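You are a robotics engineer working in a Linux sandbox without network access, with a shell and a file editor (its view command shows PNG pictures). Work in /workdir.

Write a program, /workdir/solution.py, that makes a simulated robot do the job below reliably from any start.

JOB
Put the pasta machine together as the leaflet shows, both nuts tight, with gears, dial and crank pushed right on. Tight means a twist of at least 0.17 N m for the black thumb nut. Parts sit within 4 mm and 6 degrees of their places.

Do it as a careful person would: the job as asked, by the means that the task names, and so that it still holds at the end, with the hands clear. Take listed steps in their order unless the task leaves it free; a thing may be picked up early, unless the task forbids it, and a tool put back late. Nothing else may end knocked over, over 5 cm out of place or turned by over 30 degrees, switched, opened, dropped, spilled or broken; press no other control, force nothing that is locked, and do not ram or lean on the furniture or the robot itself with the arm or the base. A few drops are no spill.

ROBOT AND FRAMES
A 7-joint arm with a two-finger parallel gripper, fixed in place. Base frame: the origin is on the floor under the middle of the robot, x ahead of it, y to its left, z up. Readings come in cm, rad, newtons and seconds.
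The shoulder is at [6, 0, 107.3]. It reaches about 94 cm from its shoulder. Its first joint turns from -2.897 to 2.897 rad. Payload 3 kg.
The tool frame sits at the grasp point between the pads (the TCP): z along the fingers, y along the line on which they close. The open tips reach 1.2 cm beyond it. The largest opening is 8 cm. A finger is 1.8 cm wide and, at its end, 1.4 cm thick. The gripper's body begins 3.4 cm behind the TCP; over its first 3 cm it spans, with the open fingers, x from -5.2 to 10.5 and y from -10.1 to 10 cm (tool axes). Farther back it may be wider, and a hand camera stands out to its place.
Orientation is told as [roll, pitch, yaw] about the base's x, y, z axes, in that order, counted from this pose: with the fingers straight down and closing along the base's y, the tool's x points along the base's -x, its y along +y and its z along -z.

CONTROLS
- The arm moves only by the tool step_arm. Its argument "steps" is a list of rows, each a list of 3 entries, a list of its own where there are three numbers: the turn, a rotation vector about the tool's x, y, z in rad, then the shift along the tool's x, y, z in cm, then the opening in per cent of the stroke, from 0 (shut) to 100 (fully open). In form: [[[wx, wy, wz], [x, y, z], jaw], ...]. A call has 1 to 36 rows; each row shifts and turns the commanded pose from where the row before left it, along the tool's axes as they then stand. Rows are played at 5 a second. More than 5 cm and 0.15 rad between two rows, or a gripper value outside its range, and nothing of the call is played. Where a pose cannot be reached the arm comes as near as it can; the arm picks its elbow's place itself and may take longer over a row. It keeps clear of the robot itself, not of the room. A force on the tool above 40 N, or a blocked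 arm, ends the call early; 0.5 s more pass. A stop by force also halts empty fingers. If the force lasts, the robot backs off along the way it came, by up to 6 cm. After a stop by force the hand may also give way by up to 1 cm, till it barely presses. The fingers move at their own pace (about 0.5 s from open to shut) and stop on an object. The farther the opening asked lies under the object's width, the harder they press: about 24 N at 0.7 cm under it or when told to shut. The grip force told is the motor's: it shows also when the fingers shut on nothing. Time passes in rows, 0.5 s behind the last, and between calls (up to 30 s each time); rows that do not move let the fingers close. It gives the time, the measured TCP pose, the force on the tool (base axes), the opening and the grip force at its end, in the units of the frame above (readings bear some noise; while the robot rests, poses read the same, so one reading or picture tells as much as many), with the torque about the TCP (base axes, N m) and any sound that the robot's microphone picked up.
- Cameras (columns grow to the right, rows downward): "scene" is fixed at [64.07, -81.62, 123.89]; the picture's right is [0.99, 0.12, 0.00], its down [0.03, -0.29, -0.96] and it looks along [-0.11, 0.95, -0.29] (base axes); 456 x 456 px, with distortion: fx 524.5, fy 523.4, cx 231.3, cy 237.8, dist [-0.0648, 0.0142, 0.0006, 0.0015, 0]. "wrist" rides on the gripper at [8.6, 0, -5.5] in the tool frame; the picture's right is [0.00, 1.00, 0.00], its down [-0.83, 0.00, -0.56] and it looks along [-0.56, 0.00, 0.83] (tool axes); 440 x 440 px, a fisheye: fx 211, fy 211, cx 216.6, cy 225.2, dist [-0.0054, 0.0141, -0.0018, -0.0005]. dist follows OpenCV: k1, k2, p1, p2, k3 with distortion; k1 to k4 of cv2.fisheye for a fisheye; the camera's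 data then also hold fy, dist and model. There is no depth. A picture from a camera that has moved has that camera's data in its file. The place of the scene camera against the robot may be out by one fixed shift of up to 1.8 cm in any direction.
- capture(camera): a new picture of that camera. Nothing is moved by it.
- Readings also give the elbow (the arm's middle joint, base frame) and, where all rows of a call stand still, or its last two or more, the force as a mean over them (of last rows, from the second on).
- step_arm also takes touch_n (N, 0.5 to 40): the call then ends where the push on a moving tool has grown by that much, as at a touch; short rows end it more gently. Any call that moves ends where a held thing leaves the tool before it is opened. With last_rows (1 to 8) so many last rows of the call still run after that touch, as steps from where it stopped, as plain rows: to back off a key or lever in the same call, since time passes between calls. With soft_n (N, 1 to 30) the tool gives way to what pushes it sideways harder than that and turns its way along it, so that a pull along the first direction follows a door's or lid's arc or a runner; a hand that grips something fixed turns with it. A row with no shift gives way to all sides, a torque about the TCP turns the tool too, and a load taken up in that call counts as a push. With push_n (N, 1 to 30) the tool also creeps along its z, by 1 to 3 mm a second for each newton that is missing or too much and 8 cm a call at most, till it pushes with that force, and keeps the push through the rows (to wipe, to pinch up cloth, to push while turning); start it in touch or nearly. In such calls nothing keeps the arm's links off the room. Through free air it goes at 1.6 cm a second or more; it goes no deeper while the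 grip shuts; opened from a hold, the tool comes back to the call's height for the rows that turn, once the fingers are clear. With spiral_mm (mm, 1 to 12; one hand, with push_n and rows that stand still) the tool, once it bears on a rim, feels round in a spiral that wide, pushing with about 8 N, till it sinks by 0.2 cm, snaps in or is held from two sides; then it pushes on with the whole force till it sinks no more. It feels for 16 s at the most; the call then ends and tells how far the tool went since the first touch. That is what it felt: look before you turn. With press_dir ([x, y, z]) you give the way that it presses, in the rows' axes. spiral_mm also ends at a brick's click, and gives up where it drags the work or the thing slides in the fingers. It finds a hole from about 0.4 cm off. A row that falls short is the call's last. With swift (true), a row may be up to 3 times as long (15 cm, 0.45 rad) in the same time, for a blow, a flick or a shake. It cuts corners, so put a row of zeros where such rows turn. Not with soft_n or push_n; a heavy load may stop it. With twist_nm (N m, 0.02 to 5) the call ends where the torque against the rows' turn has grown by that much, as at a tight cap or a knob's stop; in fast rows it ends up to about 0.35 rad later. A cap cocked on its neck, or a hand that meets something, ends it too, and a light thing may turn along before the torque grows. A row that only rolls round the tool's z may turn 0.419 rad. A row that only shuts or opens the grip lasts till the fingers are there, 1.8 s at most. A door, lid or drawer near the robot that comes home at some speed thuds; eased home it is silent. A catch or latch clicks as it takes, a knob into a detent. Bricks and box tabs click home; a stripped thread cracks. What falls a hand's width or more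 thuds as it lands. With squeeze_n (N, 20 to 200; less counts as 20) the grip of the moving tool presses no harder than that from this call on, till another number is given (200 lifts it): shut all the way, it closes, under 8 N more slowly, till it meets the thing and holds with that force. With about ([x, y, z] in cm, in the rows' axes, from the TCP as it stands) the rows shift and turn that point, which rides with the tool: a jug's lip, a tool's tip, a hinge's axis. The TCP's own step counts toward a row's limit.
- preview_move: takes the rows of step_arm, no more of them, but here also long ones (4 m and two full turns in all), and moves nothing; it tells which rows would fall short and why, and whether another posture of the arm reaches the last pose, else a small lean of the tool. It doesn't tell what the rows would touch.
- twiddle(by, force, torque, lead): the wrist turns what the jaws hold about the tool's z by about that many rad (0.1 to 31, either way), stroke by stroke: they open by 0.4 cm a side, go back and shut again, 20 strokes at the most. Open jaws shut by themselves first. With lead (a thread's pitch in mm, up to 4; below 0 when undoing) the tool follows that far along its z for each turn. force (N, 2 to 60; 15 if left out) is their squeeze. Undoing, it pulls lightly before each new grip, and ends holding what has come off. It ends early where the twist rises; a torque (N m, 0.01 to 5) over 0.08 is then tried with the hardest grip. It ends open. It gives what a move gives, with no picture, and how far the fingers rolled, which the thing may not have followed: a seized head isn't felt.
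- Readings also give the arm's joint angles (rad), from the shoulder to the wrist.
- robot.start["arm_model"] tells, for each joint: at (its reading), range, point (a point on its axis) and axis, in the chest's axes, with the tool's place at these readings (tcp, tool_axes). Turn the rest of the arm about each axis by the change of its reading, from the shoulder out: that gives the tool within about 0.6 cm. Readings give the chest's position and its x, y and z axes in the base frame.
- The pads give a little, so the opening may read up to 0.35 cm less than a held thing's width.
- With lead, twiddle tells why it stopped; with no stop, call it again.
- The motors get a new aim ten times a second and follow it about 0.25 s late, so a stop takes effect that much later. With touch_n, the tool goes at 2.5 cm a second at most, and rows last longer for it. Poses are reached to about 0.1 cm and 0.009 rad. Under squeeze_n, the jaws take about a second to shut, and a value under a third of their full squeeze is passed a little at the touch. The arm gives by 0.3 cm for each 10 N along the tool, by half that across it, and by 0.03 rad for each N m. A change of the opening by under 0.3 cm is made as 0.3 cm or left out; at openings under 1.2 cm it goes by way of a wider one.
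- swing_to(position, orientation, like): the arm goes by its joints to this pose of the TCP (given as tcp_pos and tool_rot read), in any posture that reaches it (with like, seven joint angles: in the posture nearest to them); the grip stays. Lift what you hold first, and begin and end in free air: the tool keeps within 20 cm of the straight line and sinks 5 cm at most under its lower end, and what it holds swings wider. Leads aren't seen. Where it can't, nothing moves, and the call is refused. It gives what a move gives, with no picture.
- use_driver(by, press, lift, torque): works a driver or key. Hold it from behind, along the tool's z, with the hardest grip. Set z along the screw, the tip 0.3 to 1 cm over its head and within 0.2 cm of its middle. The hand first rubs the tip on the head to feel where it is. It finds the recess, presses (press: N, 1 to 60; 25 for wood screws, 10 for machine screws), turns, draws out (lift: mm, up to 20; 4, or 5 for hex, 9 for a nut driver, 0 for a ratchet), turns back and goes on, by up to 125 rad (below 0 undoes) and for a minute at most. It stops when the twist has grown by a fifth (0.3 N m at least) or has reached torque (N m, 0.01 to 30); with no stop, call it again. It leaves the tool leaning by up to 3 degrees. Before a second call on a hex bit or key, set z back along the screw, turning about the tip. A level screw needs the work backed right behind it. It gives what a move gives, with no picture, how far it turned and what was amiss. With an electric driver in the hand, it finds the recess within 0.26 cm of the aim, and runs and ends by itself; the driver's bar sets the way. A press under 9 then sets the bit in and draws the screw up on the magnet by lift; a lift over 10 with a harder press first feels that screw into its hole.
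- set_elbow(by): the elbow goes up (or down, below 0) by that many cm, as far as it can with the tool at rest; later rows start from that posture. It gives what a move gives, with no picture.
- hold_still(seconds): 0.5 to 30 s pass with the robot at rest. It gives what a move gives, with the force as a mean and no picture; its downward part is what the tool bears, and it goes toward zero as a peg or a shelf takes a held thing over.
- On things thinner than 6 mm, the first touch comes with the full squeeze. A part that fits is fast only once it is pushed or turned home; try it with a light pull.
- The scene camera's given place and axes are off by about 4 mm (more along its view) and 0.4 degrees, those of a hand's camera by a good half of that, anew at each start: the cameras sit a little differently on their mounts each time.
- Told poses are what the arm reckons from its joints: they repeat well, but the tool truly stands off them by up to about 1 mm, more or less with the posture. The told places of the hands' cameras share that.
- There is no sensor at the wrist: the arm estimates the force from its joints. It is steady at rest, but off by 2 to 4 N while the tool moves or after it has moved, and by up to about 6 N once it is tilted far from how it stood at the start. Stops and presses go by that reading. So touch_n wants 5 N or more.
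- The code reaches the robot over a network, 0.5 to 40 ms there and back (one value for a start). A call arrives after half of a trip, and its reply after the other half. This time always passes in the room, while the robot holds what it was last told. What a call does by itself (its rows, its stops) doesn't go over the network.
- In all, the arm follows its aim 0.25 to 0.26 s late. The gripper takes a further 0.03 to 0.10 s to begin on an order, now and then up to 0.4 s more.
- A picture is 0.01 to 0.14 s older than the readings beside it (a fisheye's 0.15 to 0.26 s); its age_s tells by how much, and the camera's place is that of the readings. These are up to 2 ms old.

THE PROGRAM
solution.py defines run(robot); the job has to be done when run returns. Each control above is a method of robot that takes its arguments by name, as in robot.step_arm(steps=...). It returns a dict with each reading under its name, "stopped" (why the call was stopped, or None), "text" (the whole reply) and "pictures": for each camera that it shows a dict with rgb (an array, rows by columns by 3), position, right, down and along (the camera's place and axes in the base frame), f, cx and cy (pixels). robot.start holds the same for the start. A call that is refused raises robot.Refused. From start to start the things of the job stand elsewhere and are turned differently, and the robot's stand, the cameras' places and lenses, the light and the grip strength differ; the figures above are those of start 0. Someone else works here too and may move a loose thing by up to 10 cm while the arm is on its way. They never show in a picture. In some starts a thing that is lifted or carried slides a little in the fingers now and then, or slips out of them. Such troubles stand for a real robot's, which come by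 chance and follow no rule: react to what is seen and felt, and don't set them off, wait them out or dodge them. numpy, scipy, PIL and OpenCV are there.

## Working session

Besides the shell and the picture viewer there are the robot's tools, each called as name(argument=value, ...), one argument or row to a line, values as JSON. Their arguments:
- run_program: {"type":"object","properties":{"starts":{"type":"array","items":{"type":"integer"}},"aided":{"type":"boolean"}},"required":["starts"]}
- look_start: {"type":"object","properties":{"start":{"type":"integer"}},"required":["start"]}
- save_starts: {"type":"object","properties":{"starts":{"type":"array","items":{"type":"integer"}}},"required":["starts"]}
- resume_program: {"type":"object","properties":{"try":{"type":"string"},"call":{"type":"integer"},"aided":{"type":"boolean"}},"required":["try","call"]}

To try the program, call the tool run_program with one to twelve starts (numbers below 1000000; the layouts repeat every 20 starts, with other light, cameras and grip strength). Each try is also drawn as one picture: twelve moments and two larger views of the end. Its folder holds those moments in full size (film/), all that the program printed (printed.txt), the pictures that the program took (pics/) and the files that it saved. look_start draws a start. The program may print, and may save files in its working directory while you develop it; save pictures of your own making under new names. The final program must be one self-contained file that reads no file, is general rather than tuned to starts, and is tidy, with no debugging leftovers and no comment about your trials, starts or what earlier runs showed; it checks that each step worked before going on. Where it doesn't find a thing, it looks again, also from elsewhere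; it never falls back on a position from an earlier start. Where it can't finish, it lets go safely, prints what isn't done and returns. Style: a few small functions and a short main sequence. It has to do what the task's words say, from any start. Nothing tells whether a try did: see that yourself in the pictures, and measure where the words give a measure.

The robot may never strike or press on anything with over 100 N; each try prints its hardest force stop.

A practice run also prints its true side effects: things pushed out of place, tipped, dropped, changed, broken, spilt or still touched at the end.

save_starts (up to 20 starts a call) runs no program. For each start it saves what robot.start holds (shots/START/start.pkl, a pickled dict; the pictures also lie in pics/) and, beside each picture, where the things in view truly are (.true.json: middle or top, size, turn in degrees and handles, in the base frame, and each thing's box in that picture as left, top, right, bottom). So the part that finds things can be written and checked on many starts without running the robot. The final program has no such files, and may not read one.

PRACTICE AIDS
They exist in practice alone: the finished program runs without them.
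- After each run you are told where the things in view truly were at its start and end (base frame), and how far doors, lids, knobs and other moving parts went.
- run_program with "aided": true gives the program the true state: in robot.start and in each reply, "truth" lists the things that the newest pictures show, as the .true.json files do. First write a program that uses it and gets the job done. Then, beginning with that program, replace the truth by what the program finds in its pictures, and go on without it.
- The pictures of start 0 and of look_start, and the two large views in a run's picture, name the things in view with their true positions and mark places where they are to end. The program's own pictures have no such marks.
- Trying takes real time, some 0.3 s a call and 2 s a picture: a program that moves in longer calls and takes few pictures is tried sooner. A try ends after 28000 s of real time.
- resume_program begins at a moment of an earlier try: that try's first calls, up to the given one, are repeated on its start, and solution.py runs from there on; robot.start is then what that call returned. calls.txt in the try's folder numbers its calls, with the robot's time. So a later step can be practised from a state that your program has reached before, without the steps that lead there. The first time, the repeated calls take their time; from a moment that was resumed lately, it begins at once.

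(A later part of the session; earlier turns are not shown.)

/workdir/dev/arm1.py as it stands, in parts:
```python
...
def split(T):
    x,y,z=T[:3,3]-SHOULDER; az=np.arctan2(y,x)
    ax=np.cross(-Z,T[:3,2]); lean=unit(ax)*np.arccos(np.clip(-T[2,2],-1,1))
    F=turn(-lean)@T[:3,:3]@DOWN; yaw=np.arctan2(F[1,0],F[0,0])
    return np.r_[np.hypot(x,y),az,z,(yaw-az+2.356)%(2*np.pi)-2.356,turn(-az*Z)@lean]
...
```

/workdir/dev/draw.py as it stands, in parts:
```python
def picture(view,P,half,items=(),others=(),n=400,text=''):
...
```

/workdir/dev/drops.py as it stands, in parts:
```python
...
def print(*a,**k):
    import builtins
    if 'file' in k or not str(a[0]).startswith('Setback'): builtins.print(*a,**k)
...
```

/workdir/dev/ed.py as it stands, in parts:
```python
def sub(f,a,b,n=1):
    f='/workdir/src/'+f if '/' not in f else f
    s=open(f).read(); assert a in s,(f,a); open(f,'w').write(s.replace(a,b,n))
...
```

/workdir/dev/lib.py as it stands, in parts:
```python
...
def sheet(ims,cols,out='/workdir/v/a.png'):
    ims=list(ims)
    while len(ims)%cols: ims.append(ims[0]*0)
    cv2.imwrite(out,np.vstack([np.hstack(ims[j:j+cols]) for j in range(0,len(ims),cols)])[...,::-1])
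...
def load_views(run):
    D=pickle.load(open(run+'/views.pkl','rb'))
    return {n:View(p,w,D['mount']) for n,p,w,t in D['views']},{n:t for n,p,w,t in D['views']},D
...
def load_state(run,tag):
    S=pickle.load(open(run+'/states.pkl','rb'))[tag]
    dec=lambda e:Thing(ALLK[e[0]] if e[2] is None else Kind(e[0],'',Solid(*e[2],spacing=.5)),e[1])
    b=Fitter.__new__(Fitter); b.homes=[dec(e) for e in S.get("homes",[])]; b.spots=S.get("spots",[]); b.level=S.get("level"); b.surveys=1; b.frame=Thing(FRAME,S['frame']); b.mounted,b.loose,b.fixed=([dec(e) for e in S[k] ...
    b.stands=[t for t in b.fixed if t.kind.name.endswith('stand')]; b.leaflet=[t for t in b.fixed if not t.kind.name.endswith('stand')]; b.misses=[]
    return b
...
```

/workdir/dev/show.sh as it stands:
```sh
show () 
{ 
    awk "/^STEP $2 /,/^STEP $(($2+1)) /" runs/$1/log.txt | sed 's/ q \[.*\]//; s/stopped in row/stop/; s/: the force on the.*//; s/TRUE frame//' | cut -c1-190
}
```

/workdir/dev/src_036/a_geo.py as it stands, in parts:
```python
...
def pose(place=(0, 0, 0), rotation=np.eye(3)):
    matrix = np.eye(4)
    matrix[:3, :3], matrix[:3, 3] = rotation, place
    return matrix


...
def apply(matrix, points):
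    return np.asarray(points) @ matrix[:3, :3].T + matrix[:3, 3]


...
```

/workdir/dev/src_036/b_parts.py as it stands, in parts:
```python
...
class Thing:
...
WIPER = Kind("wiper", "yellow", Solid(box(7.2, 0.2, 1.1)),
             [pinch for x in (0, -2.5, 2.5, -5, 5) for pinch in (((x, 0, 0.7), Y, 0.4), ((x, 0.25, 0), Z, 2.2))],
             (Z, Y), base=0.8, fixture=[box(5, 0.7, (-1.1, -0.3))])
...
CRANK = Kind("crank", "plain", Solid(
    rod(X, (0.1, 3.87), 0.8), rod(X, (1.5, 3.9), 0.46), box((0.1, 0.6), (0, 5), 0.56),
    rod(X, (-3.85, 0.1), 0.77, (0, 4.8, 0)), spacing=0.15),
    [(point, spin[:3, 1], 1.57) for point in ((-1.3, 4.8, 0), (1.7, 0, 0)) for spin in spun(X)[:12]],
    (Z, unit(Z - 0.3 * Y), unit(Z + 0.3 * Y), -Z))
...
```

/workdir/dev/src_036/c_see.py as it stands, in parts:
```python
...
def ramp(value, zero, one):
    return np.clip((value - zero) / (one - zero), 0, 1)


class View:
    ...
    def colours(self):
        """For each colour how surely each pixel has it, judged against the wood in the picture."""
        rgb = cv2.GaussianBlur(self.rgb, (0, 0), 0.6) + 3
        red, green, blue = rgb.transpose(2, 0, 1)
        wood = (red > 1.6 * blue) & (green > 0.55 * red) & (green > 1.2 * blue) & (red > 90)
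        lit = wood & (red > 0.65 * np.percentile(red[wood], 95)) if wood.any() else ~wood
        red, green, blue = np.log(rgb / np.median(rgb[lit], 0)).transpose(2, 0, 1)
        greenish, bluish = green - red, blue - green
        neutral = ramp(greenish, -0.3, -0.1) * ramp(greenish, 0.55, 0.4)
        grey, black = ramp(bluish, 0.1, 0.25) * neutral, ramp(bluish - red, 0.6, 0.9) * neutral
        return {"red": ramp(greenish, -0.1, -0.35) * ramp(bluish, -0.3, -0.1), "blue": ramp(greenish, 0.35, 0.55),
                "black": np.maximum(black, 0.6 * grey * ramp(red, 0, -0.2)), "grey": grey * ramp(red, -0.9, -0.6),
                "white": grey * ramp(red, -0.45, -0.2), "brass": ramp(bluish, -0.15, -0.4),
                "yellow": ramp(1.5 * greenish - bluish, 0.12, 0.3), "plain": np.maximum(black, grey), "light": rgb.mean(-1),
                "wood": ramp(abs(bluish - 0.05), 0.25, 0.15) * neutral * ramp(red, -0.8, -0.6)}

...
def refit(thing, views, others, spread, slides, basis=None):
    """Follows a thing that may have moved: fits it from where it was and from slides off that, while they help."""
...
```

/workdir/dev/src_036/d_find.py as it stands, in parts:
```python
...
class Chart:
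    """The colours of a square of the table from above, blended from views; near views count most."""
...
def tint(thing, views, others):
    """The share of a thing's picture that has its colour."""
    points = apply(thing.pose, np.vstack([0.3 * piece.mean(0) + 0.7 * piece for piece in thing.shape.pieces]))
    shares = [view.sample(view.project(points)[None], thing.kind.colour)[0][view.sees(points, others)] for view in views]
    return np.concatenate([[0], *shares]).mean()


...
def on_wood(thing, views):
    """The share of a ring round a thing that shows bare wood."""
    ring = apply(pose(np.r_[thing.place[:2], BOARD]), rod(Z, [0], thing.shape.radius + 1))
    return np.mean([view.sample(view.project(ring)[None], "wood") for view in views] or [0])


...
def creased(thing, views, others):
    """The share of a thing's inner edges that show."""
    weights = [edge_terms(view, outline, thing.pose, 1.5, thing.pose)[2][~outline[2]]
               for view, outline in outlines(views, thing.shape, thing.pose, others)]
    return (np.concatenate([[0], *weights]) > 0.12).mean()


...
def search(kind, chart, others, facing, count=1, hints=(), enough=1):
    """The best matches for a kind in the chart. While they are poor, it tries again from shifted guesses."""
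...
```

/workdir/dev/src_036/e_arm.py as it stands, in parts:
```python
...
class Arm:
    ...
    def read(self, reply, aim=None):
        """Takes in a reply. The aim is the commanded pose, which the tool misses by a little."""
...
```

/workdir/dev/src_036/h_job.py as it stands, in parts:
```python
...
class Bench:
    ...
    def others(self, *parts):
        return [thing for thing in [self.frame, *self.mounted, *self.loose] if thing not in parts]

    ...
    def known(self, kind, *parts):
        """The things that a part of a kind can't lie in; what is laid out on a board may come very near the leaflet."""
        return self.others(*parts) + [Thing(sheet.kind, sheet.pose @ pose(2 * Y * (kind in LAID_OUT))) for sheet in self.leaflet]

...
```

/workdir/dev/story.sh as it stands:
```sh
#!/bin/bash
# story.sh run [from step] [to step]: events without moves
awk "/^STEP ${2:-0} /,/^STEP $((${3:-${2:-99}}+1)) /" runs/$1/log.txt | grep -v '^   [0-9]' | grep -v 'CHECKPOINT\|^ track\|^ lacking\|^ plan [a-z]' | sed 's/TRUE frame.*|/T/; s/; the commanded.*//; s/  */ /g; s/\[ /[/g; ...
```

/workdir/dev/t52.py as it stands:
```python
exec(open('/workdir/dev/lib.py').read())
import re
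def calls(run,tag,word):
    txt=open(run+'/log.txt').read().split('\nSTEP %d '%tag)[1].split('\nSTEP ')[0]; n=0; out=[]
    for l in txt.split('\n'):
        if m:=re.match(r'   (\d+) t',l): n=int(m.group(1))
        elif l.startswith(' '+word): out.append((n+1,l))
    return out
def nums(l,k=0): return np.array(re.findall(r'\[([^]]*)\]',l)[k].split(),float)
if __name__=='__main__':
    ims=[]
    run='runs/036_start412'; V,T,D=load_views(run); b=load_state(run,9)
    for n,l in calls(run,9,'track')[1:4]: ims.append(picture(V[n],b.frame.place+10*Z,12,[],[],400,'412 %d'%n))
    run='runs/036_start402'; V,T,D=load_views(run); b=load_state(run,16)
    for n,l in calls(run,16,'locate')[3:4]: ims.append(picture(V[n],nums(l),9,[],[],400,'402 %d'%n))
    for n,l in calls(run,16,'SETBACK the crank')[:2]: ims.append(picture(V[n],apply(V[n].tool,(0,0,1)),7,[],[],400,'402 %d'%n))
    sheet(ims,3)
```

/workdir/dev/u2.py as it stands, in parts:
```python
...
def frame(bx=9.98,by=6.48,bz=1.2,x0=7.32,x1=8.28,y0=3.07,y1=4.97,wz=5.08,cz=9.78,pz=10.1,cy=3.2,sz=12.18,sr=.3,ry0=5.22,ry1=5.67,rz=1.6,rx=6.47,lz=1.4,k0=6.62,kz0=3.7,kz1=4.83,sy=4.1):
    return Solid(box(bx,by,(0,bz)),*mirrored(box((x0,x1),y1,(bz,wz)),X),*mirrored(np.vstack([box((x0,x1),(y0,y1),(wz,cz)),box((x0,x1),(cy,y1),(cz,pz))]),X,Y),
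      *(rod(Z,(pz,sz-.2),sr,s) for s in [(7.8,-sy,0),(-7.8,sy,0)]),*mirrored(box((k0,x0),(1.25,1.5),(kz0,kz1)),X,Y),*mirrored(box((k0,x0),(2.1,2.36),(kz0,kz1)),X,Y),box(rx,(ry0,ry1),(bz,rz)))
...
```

View /workdir/v/a.png

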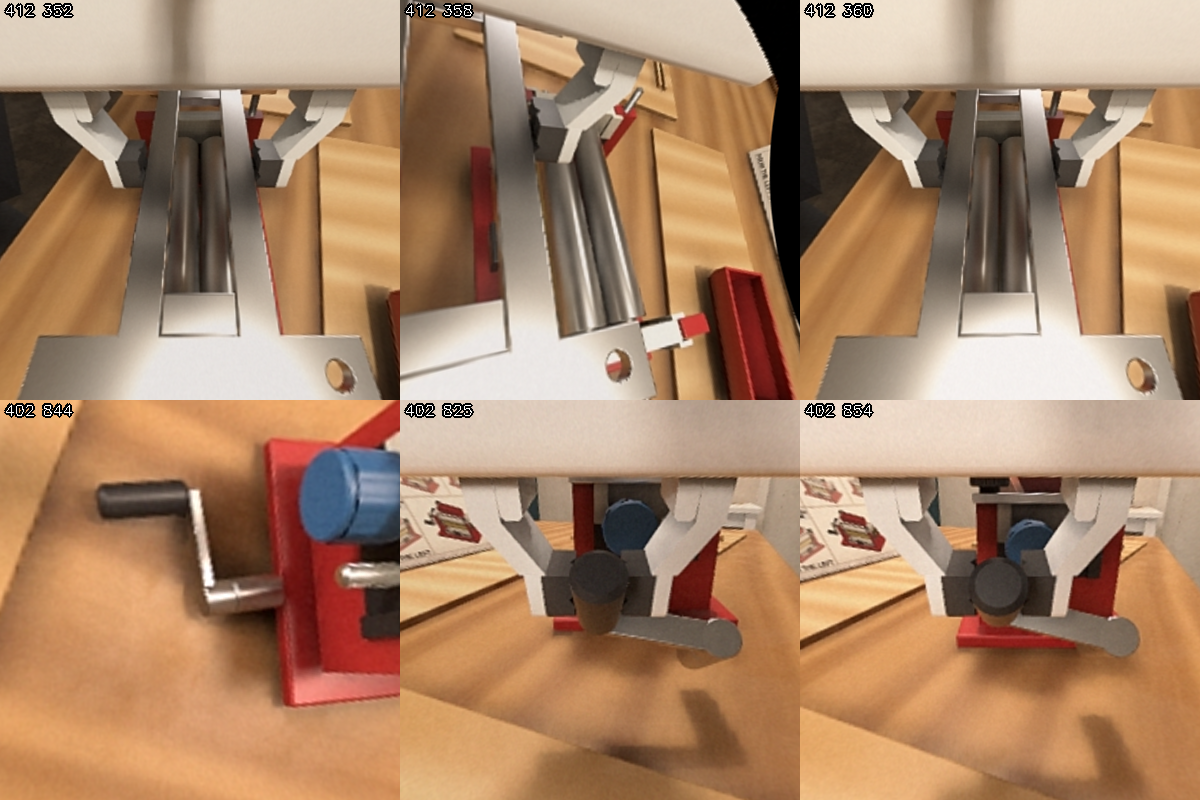

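```bash
cd /workdir; . dev/show.sh; show 036_start402 16 | grep -v "^   [0-9]" | cut -c1-170 | sed -n '2,14p'; grep -h "plan crank" runs/034*/log.txt runs/036*/log.txt | cut -c1-120 | awk 'NR%4==0'; grep -h "track crank" runs/034*/log.txt runs/036*/log.txt | awk '{for(i=1;i<=NF;i++) if($i=="sc") printf "%s ", $(i+1)}'; show 036_start402 16 | tail -22 | cut -c1-150
```

```text
 plan crank w 1.57 tcp in part [-1.38  4.8   0.29] picktilt 15 room 0.55 lean [-15.   0.] cam [1. 0.] end [-12.5   -1.35   7.42]
 locate crank [ 8.78 58.32 76.82] sc 0.82 tilt 0.0
 plan crank w 1.57 tcp in part [-1.38  4.8   0.29] picktilt 15 room 0.52 lean [-15.   0.] cam [1. 0.] end [-12.5   -1.35   7.42]
 track crank [-17.66  -1.39   7.39] [-0.4  0.2 -0.1] hold [1.27 4.82 0.52] frame [36.86 33.   74.45] sc 0.79 0.94
 track crank [-15.4   -1.4    7.34] [ 0.3 -0.   0.1] hold [1.28 4.82 0.52] frame [36.85 33.01 74.45] sc 0.85 0.89
 DROPPED crank at [-15.96   3.51   7.5 ]
 SETBACK the part has slipped out of the fingers
 plan crank w 1.57 tcp in part [-1.3   4.88  0.29] picktilt 15 room 1.00 lean [0. 0.] cam [-1. -0.] end [-12.5   -1.35   7.42]
 locate crank [24.03 37.36 76.52] sc 0.84 tilt 17.0
 locate crank [23.99 37.35 76.57] sc 0.84 tilt 17.0
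 plan crank w 1.57 tcp in part [-1.51  4.6   0.75] picktilt 15 room 0.11 lean [-15.   0.] cam [-1. -0.] end [-12.5   -1.35   7.42]
 SETBACK the crank does not sit in the fingers as it should
 put_down [24.01 37.36 76.52] up [-0.   -0.27  0.96]
 plan crank w 1.57 tcp in part [-1.38  4.8   0.29] picktilt 18 room 0.51 lean [-15.  -0.] cam [1. 0.] end [-12.5   -1.35
 plan crank w 1.57 tcp in part [-1.38  4.8   0.29] picktilt 15 room 0.57 lean [-15.  -0.] cam [1. 0.] end [-12.5   -1.35
 plan crank w 1.57 tcp in part [-1.45  4.54  0.  ] picktilt 31 room 0.59 lean [-30.   0.] cam [1. 0.] end [-12.5   -1.35
 plan crank w 1.57 tcp in part [-1.38  4.8   0.29] picktilt 14 room 0.53 lean [-15.  -0.] cam [1. 0.] end [-12.5   -1.35
 plan crank w 1.57 tcp in part [-1.38  4.8   0.29] picktilt 15 room 0.60 lean [-15.  -0.] cam [1. 0.] end [-12.5   -1.35
 plan crank w 1.57 tcp in part [-1.45  4.54  0.  ] picktilt 31 room 0.55 lean [-30.   0.] cam [1. 0.] end [-12.5   -1.35
 plan crank w 1.57 tcp in part [-1.38  4.8   0.29] picktilt 15 room 0.60 lean [-15.  -0.] cam [1. 0.] end [-12.5   -1.35
 plan crank w 1.57 tcp in part [-1.38  4.8   0.29] picktilt 15 room 0.49 lean [-15.  -0.] cam [1. 0.] end [-12.5   -1.35
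 plan crank w 1.57 tcp in part [-1.38  4.8   0.29] picktilt 15 room 0.55 lean [-15.   0.] cam [1. 0.] end [-12.5   -1.35
 plan crank w 1.57 tcp in part [-1.51  4.6   0.75] picktilt 15 room 0.24 lean [-15.   0.] cam [-1. -0.] end [-12.5   -1.
 plan crank w 1.57 tcp in part [-1.51  4.8   0.77] picktilt 15 room 0.24 lean [-15.  -0.] cam [-1. -0.] end [-12.5   -1.
 plan crank w 1.57 tcp in part [-1.3   4.88  0.29] picktilt 15 room 0.90 lean [ -0. -15.] cam [ 1. -0.] end [-12.5   -1.
 plan crank w 1.57 tcp in part [-1.3   4.88  0.29] picktilt 0 room 1.00 lean [0. 0.] cam [1. 0.] end [-12.5   -1.35   7.
 plan crank w 1.57 tcp in part [ 1.49 -0.55  0.55] picktilt 27 room 0.58 lean [-15. -43.] cam [ 1. -0.] end [-14.05  -1.
 plan crank w 1.57 tcp in part [-1.38  4.8   0.29] picktilt 15 room 0.61 lean [-15.  -0.] cam [1. 0.] end [-12.5   -1.35
0.79 0.83 0.76 0.80 0.74 0.66 0.73 0.83 0.78 0.77 0.82 0.73 0.60 0.74 0.79 0.81 0.74 0.77 0.84 0.84 0.80 0.77 0.79 0.85 0.68 0.65 0.69 0.68 0.77 0.77 0.63 0.66 0.79 0.77 0.78 0.79    917 t2491 swing_to [45.97 21.03 97.52] [45.96 21.04 97.51] None
   918 t2494 9  [45.89 21.1  91.34] F [-1.   0.  -1.1] w 1.56 25.5 
   919 t2499 15 8 [45.92 21.06 80.77] F [-0.6  0.8 -1.5] w 1.56 26.0 stop 12
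 SETBACK something is in the way
   920 t2501 5  [45.88 21.08 83.55] F [-1.5  0.  -1.4] w 1.56 25.9 
   921 t2503 7 8 [45.88 21.01 80.71] F [-0.3  0.  -1.4] w 1.56 26.2 stop 4
 SETBACK something is in the way
   922 t2506 5  [45.86 21.12 83.52] F [-0.8 -0.1 -1.3] w 1.56 26.2 
   923 t2508 7 8 [45.92 21.1  80.64] F [-1.3 -0.1 -2.1] w 1.56 26.1 stop 4
 SETBACK something is in the way
   924 t2512 11 25 [45.9  21.1  88.67] F [-0.5  0.4 -0.7] w 1.56 26.3 
   925 t2514 7  [45.9  21.02 83.78] F [-0.2  0.4  0.1] w 1.56 25.9 
   926 t2517 7 8 [45.95 21.09 80.51] F [-1.  -1.8 -0.9] w 1.56 25.6 stop 5
 SETBACK something is in the way
   927 t2519 5  [45.85 21.05 83.49] F [-0.8  0.6 -2.5] w 1.56 26.0 
   928 t2521 7 8 [45.87 21.07 80.29] F [-0.2  0.8 -1.3] w 1.56 25.8 stop 5
 SETBACK something is in the way
   929 t2524 5  [45.88 21.   83.52] F [-0.9 -0.1 -0.9] w 1.56 25.5 
   930 t2526 7 8 [45.92 21.08 80.01] F [-0.3  1.  -0.3] w 1.56 25.4 stop 5
 SETBACK something is in the way
   931 t2530 11 25 [45.93 21.06 88.08] F [-1.5  0.4 -1.8] w 1.56 26.7 
DONE [16]
```

```bash
cd /workdir; cat > dev/t53.py <<'EOF'
exec(open('/workdir/dev/t52.py').read().split("if __name__")[0])
run='runs/036_start402'; V,T,D=load_views(run); b=load_state(run,16); ns=sorted(V); ims=[]
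p=[t for t in b.loose if t.kind is CRANK][0]; CASES=[]
for n,l in calls(run,16,'SETBACK the crank'):
    i=ns.index(n); views=[V[k] for k in ns[i-3:i]]
    a=search(CRANK,Chart(views[:2],np.array((23.6,37.4,75.5)),15),b.known(CRANK,p),b.frame.pose[:3,0])[0]
    hold=inv(views[2].tool@pose(4*Z))@a.pose; q=Thing(CRANK,V[n].tool@hold); q0=q.pose; CASES.append((V[n],q0))
    refit(q,[V[n]],b.others(p),[0.05, 0.02, 0.05, .03, 0.002, 0.003], [0.3, 0, 0.3, 0, 0.07, 0],V[n].tool); print(n,a.score,q.score)
    ims.append(picture(V[n],apply(V[n].tool,(0,0,1)),7,[(CRANK.shape,q0)],[],400,'402 %d'%n))
ims.append(picture(V[ns[-1]],apply(V[ns[-1]].tool,(0,0,1)),12,[],[],400,'402 %d'%ns[-1]))
ims.append(cv2.resize(cv2.imread(sorted(glob.glob(run+'/film/*scene*') or glob.glob(run+'/film/*'))[-1])[...,::-1],(400,400)))
sheet(ims,3)
EOF
python3 dev/t53.py
```

```text
825 0.8341547502300213 0.23799686745095922
854 0.8379791046523262 0.25888121128865166
883 0.8315834484404997 0.27940703728797334
912 0.8228464909329056 0.2639117222987432
```

View /workdir/v/a.png

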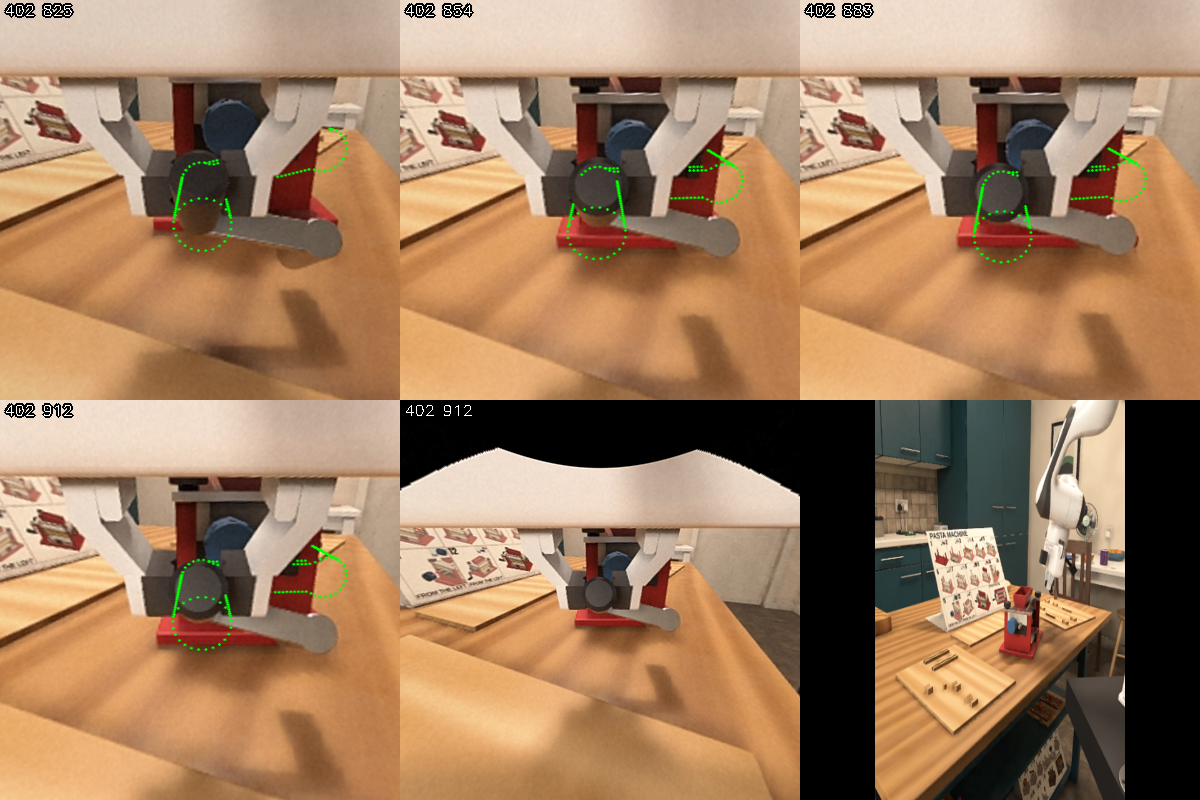

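```bash
cd /workdir; for x in "413 1 2" "416 2 3" "401 0 0" "406 0 0"; do set -- $x; echo "=== $1"; dev/story.sh 036_start$1 $2 $3 | grep -v "plan NONE\|detour NONE" | cut -c1-130 | head -52; done
```

```text
=== 413
STEP 1 wiper
 locate wiper [75.23 33.76 76.42] sc 0.78 tilt 0.0
 DROPPED wiper at [-1.08 2.38 17.38]
 SETBACK the part has slipped out of the fingers
 INSPECT wiper off [-0.02 0.04 0.03] [-0.1 -0.1 0.4] sc 0.25 0.84 [65.74 5.73 74.57] 
 locate wiper [84.23 18.03 76.4 ] sc 0.60 tilt 0.0
 SETBACK the wiper has moved
 locate wiper [80.45 33.81 75.92] sc 0.78 tilt 3.0
 detour w 0.4 tilt 3->0 lean 13->15 [75.14 33.79 76.57]
 SETBACK the wiper has moved
 seek [(([80.33, 33.93, 76.4 ]), 0.9), (([80.2 , 36.04, 76.42]), 0.68)]
 locate wiper [80.11 35.63 76.42] sc 0.60 tilt 0.0
 nudge False [80.11 35.63 76.42]
 SETBACK the wiper can't be gripped as it lies
 locate wiper [80.03 33.83 76.38] sc 0.75 tilt 0.0
 SETBACK the wiper does not go in
 put_down [75.14 33.79 76.57] up [-0. -0. 1.]
 locate wiper [75.27 33.62 76.42] sc 0.83 tilt 0.0
 INSPECT wiper off [-0.09 -0.04 0.17] [0.2 -0.1 -0.2] sc 0.80 0.80 [65.73 5.77 74.57] 
STEP 2 wiper
 locate wiper [83.73 18.67 76.42] sc 0.63 tilt 0.0
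 SETBACK the wiper has moved
 locate wiper [81.05 30.92 76.39] sc 0.60 tilt 0.0
 SETBACK the wiper has moved
 seek [(([115.29, -37.03, 76.4 ]), 0.6)]
 locate wiper [115.77 -36.53 76.4 ] sc 0.47 tilt 0.0
 SETBACK the wiper can't be gripped as it lies
 locate wiper [118.65 -37.1 76.4 ] sc 0.61 tilt 0.0
 SETBACK the wiper can't be gripped as it lies
 locate wiper [118.49 -37.08 76.42] sc 0.56 tilt 0.0
 nudge False [118.49 -37.08 76.42]
 SETBACK the wiper can't be gripped as it lies
 seek [(([66.97, 7.3 , 85.19]), 0.65)]
 locate wiper [84.69 17.72 75.42] sc 0.54 tilt 90.0
 SETBACK the wiper is not in the fingers
 FAILED 
STEP 3 lower bearing
=== 416
STEP 2 wiper
 locate wiper [34.77 62.51 76.37] sc 0.90 tilt 0.0
 DROPPED wiper at [-5.11 -1.76 17.71]
 SETBACK the part has slipped out of the fingers
 INSPECT wiper off [0.07 -0. 0. ] [-0. 0. -0.1] sc 0.11 0.87 [52.95 29.48 74.49] 
 locate wiper [52.45 31.48 82.41] sc 0.57 tilt 11.0
 SETBACK the wiper has moved
 INSPECT wiper off [-1.84 2.69 3.13] [6.9 7.7 2.9] sc 0.24 0.90 [52.98 29.5 74.5 ] 
 locate wiper [51.69 31.71 80.99] sc 0.56 tilt 3.0
 SETBACK the wiper is not in the fingers
 seek []
 SETBACK the wiper is not in sight
 seek [(([54.36, 28.55, 81.12]), 0.66)]
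 INSPECT wiper off [1.03 2.27 1.85] [6.7 0.1 -0.1] sc 0.44 0.88 [52.97 29.47 74.49] 
 locate wiper [54.11 28.87 80.96] sc 0.64 tilt 0.0
 SETBACK the wiper is not in the fingers
 INSPECT wiper off [0.19 2.4 1.57] [1. 1.5 1.9] sc 0.57 0.80 [53.04 29.49 74.49] 
 INSPECT wiper off [0.14 2.37 1.61] [1.3 1.8 2.3] sc 0.58 0.88 [52.98 29.49 74.5 ] 
 SETBACK the wiper is not in the fingers
 FAILED 
STEP 3 lower bearing
 locate lower bearing [33.14 60.48 76.58] sc 0.96 tilt 0.0
 detour w 1.1 tilt 0->0 lean 0->0 [40.88 25.15 75.73]
 DROPPED lower bearing at [-24.25 1.72 8.44]
 SETBACK the part has slipped out of the fingers
 locate lower bearing [35.08 50.51 76.05] sc 0.86 tilt 87.0
 locate lower bearing [35.07 50.52 76.02] sc 0.91 tilt 88.0
 detour w 2.46 tilt 88->90 lean 4->0 [35.88 38.65 75.32]
 put_down [35.88 38.65 75.32] up [-1. 0. 0.]
 locate lower bearing [35.92 38.72 75.45] sc 0.92 tilt 90.0
 detour w 7.2 tilt 90->15 lean 45->30 [42.38 43.65 75.9 ]
 put_down [42.38 43.65 75.9 ] up [0.26 0. 0.97]
 locate lower bearing [42.15 43.69 75.79] sc 1.06 tilt 0.0
 detour w 1.1 tilt 0->0 lean 0->0 [33.14 60.47 76.57]
 put_down [33.14 60.47 76.57] up [-0. -0. 1.]
 locate lower bearing [33.23 60.58 76.47] sc 0.97 tilt 0.0
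 detour w 1.1 tilt 0->0 lean 0->0 [42.15 43.7 75.8 ]
 put_down [42.15 43.7 75.8 ] up [-0. -0. 1.]
 SETBACK the lower bearing can't be gripped as it lies
 locate lower bearing [42.21 43.75 75.73] sc 1.04 tilt 0.0
 detour w 1.1 tilt 0->0 lean 0->0 [33.14 60.47 76.57]
 put_down [33.14 60.47 76.57] up [0. 0. 1.]
 locate lower bearing [33.12 60.58 76.56] sc 0.96 tilt 0.0
 detour w 1.1 tilt 0->0 lean 0->0 [42.2 43.75 75.76]
 put_down [42.2 43.75 75.76] up [-0. -0. 1.]
 locate lower bearing [42.31 43.83 75.67] sc 1.02 tilt 0.0
 detour w 1.1 tilt 0->0 lean 0->0 [33.14 60.47 76.57]
 put_down [33.14 60.47 76.57] up [0. 0. 1.]
 locate lower bearing [33.24 60.49 76.54] sc 0.94 tilt 0.0
 detour w 1.1 tilt 0->0 lean 0->0 [42.29 43.83 75.73]
 put_down [42.29 43.83 75.73] up [-0. -0. 1.]
 SETBACK the lower bearing can't be gripped as it lies
=== 401
STEP 0 flour catcher
 locate flour catcher [56.03 -34.23 75.26] sc 0.89 tilt 0.0
 DROPPED flour catcher at [-3.29 -8.53 7.12]
 SETBACK the part has slipped out of the fingers
 locate flour catcher [35.91 -23.26 78.96] sc 0.52 tilt 4.0
 locate flour catcher [35.81 -23.15 79.25] sc 0.51 tilt 2.0
 SETBACK the flour catcher is not in the fingers
 locate flour catcher [35.78 -23.11 79.19] sc 0.54 tilt 6.0
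 SETBACK the flour catcher has moved
 seek []
 SETBACK the flour catcher is not in sight
 seek []
 SETBACK the flour catcher is not in sight
 seek [(([35.96, -23.05, 75.9 ]), 0.88)]
 INSPECT flour catcher off [-0.01 -3.78 0.21] [1.6 0.3 -0.1] sc 0.55 0.86 [37.99 -26.26 74.52] 
 INSPECT flour catcher off [-0.06 -0.1 0.18] [1.2 0.2 -0.2] sc 0.69 0.88 [38.27 -26.74 74.52] 
STEP 1 wiper
=== 406
STEP 0 flour catcher
 locate flour catcher [62.39 56.15 75.19] sc 0.81 tilt 0.0
 DROPPED flour catcher at [3.31 -8.47 16.84]
 SETBACK the part has slipped out of the fingers
 SETBACK the flour catcher is not where it was
 seek []
 SETBACK the flour catcher is not in sight
 seek []
 SETBACK the flour catcher is not in sight
 seek [(([49.87, 36.73, 75.93]), 0.72)]
 INSPECT flour catcher off [-0.02 -3.05 0.25] [2.4 0.8 -0.6] sc 0.57 0.77 [52.54 38.12 74.52] 
 INSPECT flour catcher off [-0.01 -0.03 0.29] [2.3 0.9 -0.4] sc 0.52 0.77 [52.55 38.13 74.51] 
STEP 1 wiper
```

```bash
cd /workdir; cat > dev/t54.py <<'EOF'
exec(open('/workdir/dev/t52.py').read().split("if __name__")[0])
ims=[]
for run,tags in (('runs/036_start413',(1,2)),('runs/036_start416',(1,2)),('runs/036_start407',(1,2)),('runs/036_start400',(1,2)),('runs/036_start414',(1,2))):
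  V,T,D=load_views(run); ns=sorted(V)
  for tag in tags:
    b=load_state(run,tag); ps=[t for t in b.loose if t.kind is WIPER]; o=b.known(WIPER,*ps)
    for n,l in calls(run,tag,'locate'):
        if n not in V: continue
        i=ns.index(n); views=[V[k] for k in ns[i-1:i+1]]; P=nums(l)
        f=[a for a in search(WIPER,Chart(views,P,10),o,b.frame.pose[:3,0],2,hints=[pose(P,b.frame.pose[:3,:3])]) if norm(a.place-P)<3]
        if not f: print(run[-3:],n,P,'-'); continue
        a=f[0]; print(run[-3:],n,P,l.split('sc')[1],'| %.2f tint %.2f wood %.2f cr %.2f'%(a.score,tint(a,views,o),on_wood(a,views),creased(a,views,o)))
        if a.score<.7 and run[-3:]=='413': ims.append(picture(views[0],a.place,10,[(WIPER.shape,a.pose)],[],400,'%d'%n))
sheet(ims[:6],3)
EOF
python3 dev/t54.py
```

```text
413 70 [75.23 33.76 76.42]  0.78 tilt 0.0 | 0.80 tint 0.49 wood 0.84 cr 0.92
413 96 [84.23 18.03 76.4 ]  0.60 tilt 0.0 | 0.61 tint 0.69 wood 0.70 cr 0.16
413 109 [80.45 33.81 75.92]  0.78 tilt 3.0 | 0.78 tint 0.62 wood 0.99 cr 0.46
413 142 [80.11 35.63 76.42]  0.60 tilt 0.0 | 0.80 tint 0.48 wood 0.96 cr 0.49
413 152 [80.03 33.83 76.38]  0.75 tilt 0.0 | 0.73 tint 0.46 wood 0.97 cr 0.55
413 202 [75.27 33.62 76.42]  0.83 tilt 0.0 | 0.84 tint 0.55 wood 0.94 cr 0.80
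413 227 [83.73 18.67 76.42]  0.63 tilt 0.0 | 0.62 tint 0.56 wood 0.92 cr 0.22
413 240 [81.05 30.92 76.39]  0.60 tilt 0.0 | 0.60 tint 0.38 wood 0.96 cr 0.10
413 273 [115.77 -36.53  76.4 ]  0.47 tilt 0.0 | 0.38 tint 0.29 wood 0.79 cr 0.37
413 283 [118.65 -37.1   76.4 ]  0.61 tilt 0.0 | 0.63 tint 0.39 wood 0.70 cr 0.82
413 293 [118.49 -37.08  76.42]  0.56 tilt 0.0 | 0.56 tint 0.38 wood 0.63 cr 0.80
413 323 [84.69 17.72 75.42]  0.54 tilt 90.0 | 0.54 tint 0.53 wood 0.66 cr 0.22
416 75 [31.38 58.83 76.39]  0.97 tilt 0.0 | 0.97 tint 0.72 wood 0.94 cr 0.98
416 95 [42.24 50.19 76.03]  0.87 tilt 0.0 | 0.87 tint 0.76 wood 0.94 cr 0.98
416 99 [42.39 50.24 75.74]  0.84 tilt 3.0 | 0.84 tint 0.76 wood 0.95 cr 0.96
416 124 [34.77 62.51 76.37]  0.90 tilt 0.0 | 0.90 tint 0.72 wood 1.00 cr 0.95
416 150 [52.45 31.48 82.41]  0.57 tilt 11.0 | 0.57 tint 0.51 wood 0.46 cr 0.22
416 167 [51.69 31.71 80.99]  0.56 tilt 3.0 | 0.58 tint 0.52 wood 0.43 cr 0.86
416 233 [54.11 28.87 80.96]  0.64 tilt 0.0 | 0.64 tint 0.54 wood 0.33 cr 0.65
407 70 [36.23 69.31 76.4 ]  0.87 tilt 0.0 | 0.87 tint 0.74 wood 0.89 cr 0.98
407 95 [39.41 72.5  76.4 ]  0.83 tilt 0.0 | 0.83 tint 0.51 wood 0.99 cr 0.27
407 108 [39.72 72.86 76.42]  0.90 tilt 0.0 | 0.91 tint 0.64 wood 0.99 cr 0.97
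407 132 [50.62 48.66 85.67]  0.88 tilt 0.0 | 0.86 tint 0.92 wood 0.41 cr 0.90
400 103 [30.87 69.09 76.39]  0.89 tilt 0.0 | 0.87 tint 0.73 wood 0.92 cr 0.92
400 129 [34.4  72.56 76.37]  0.91 tilt 0.0 | 0.90 tint 0.69 wood 1.00 cr 0.98
414 76 [54.76 26.91 76.38]  0.90 tilt 0.0 | 0.89 tint 0.71 wood 0.88 cr 0.96
414 101 [59.79 26.84 76.38]  0.78 tilt 0.0 | 0.78 tint 0.72 wood 0.99 cr 0.72
```

View /workdir/v/a.png

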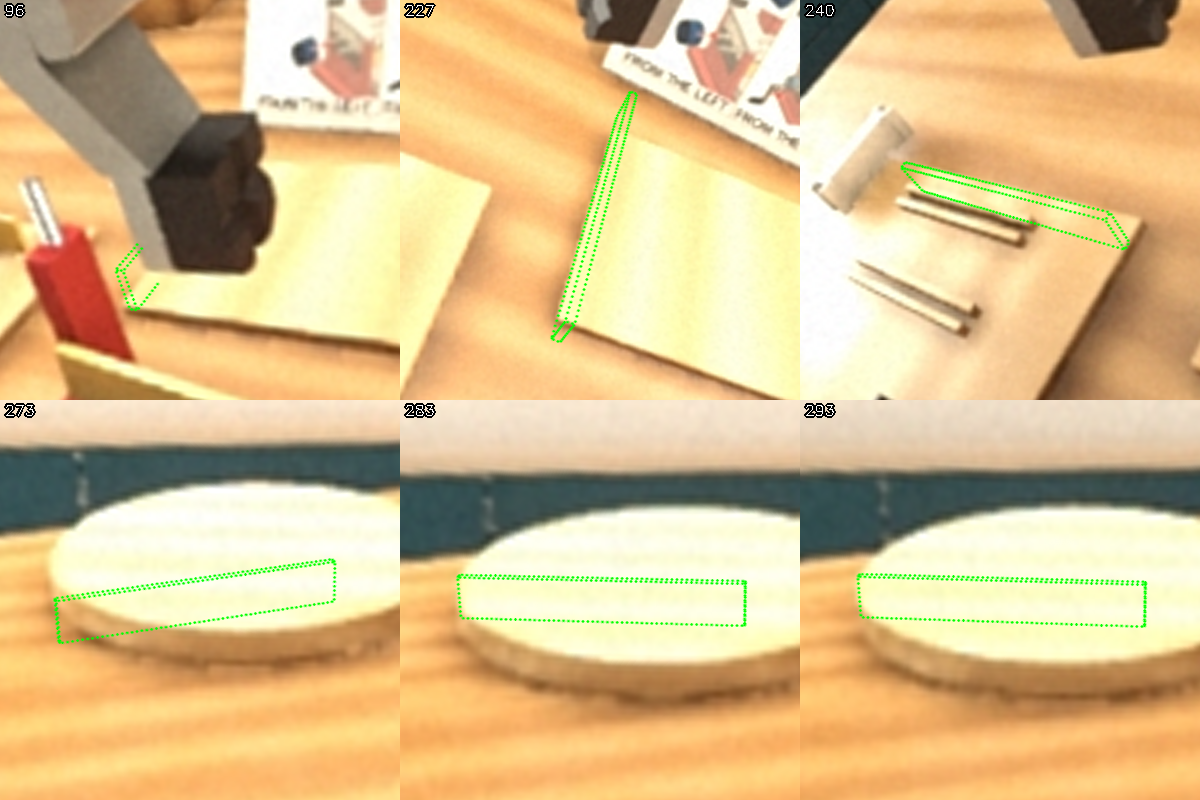

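```bash
cd /workdir; cat > /tmp/e2.py <<'EOF'
exec(open('/workdir/dev/ed.py').read())
sub('c_see.py','''                "yellow": ramp(1.5 * greenish - bluish, 0.12, 0.3), "plain": np.maximum(black, grey), "light": rgb.mean(-1),
''','''                "yellow": ramp(1.5 * greenish - bluish, 0.12, 0.3) * ramp(rgb[..., 0], 262, 245),
                "plain": np.maximum(black, grey), "light": rgb.mean(-1),
''')
EOF
python3 /tmp/e2.py; sed -i "s/('runs\/036_start416',(1,2)),('runs\/036_start407',(1,2)),/('runs\/034_start313',(1,2)),('runs\/034_start304',(1,2)),('runs\/034_start319',(1,)),('runs\/034_start308',(1,)),('runs\/034_start315',(1,)),/" dev/t54.py; python3 dev/t54.py
```

```text
413 70 [75.23 33.76 76.42]  0.78 tilt 0.0 | 0.70 tint 0.39 wood 0.84 cr 0.92
413 96 [84.23 18.03 76.4 ] -
413 109 [80.45 33.81 75.92]  0.78 tilt 3.0 | 0.77 tint 0.61 wood 0.99 cr 0.88
413 142 [80.11 35.63 76.42]  0.60 tilt 0.0 | 0.80 tint 0.47 wood 0.96 cr 0.48
413 152 [80.03 33.83 76.38]  0.75 tilt 0.0 | 0.73 tint 0.50 wood 0.96 cr 0.62
413 202 [75.27 33.62 76.42]  0.83 tilt 0.0 | 0.81 tint 0.47 wood 0.94 cr 0.80
413 227 [83.73 18.67 76.42] -
413 240 [81.05 30.92 76.39]  0.60 tilt 0.0 | 0.38 tint 0.11 wood 0.96 cr 0.10
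413 273 [115.77 -36.53  76.4 ] -
413 283 [118.65 -37.1   76.4 ]  0.61 tilt 0.0 | 0.39 tint 0.11 wood 0.70 cr 0.82
413 293 [118.49 -37.08  76.42]  0.56 tilt 0.0 | 0.36 tint 0.10 wood 0.61 cr 0.80
413 323 [84.69 17.72 75.42] -
313 70 [75.14 33.82 76.4 ]  1.00 tilt 0.0 | 0.99 tint 0.61 wood 0.86 cr 0.93
313 95 [80.16 33.83 76.4 ]  1.03 tilt 0.0 | 1.03 tint 0.61 wood 1.00 cr 0.92
313 113 [84.   32.87 74.77]  0.89 tilt 90.0 | 0.82 tint 0.94 wood 1.00 cr 0.98
313 117 [84.23 32.84 74.89]  0.83 tilt 90.0 | 0.80 tint 0.64 wood 1.00 cr 0.10
313 127 [84.04 32.86 74.72]  0.89 tilt 90.0 | 0.88 tint 0.94 wood 0.99 cr 0.98
313 157 [84.07 32.85 74.71]  0.87 tilt 90.0 | 0.85 tint 0.93 wood 1.00 cr 0.97
313 167 [83.99 32.87 74.83]  0.85 tilt 90.0 | 0.84 tint 0.69 wood 0.98 cr 0.98
304 72 [31.35 61.77 76.38]  0.73 tilt 0.0 | 0.69 tint 0.51 wood 0.86 cr 0.90
304 97 [35.17 64.96 76.39]  0.73 tilt 0.0 | 0.72 tint 0.55 wood 0.93 cr 0.98
319 75 [16.   68.83 76.38]  0.84 tilt 0.0 | 0.92 tint 0.60 wood 0.91 cr 0.92
308 70 [31.66 69.98 76.4 ]  0.84 tilt 0.0 | 0.84 tint 0.70 wood 0.87 cr 0.98
315 74 [19.   72.14 76.4 ]  0.88 tilt 0.0 | 0.88 tint 0.68 wood 0.92 cr 0.93
400 103 [30.87 69.09 76.39]  0.89 tilt 0.0 | 0.87 tint 0.73 wood 0.92 cr 0.92
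400 129 [34.4  72.56 76.37]  0.91 tilt 0.0 | 0.90 tint 0.69 wood 1.00 cr 0.98
414 76 [54.76 26.91 76.38]  0.90 tilt 0.0 | 0.91 tint 0.62 wood 0.88 cr 0.96
414 101 [59.79 26.84 76.38]  0.78 tilt 0.0 | 0.78 tint 0.61 wood 0.99 cr 0.72
```

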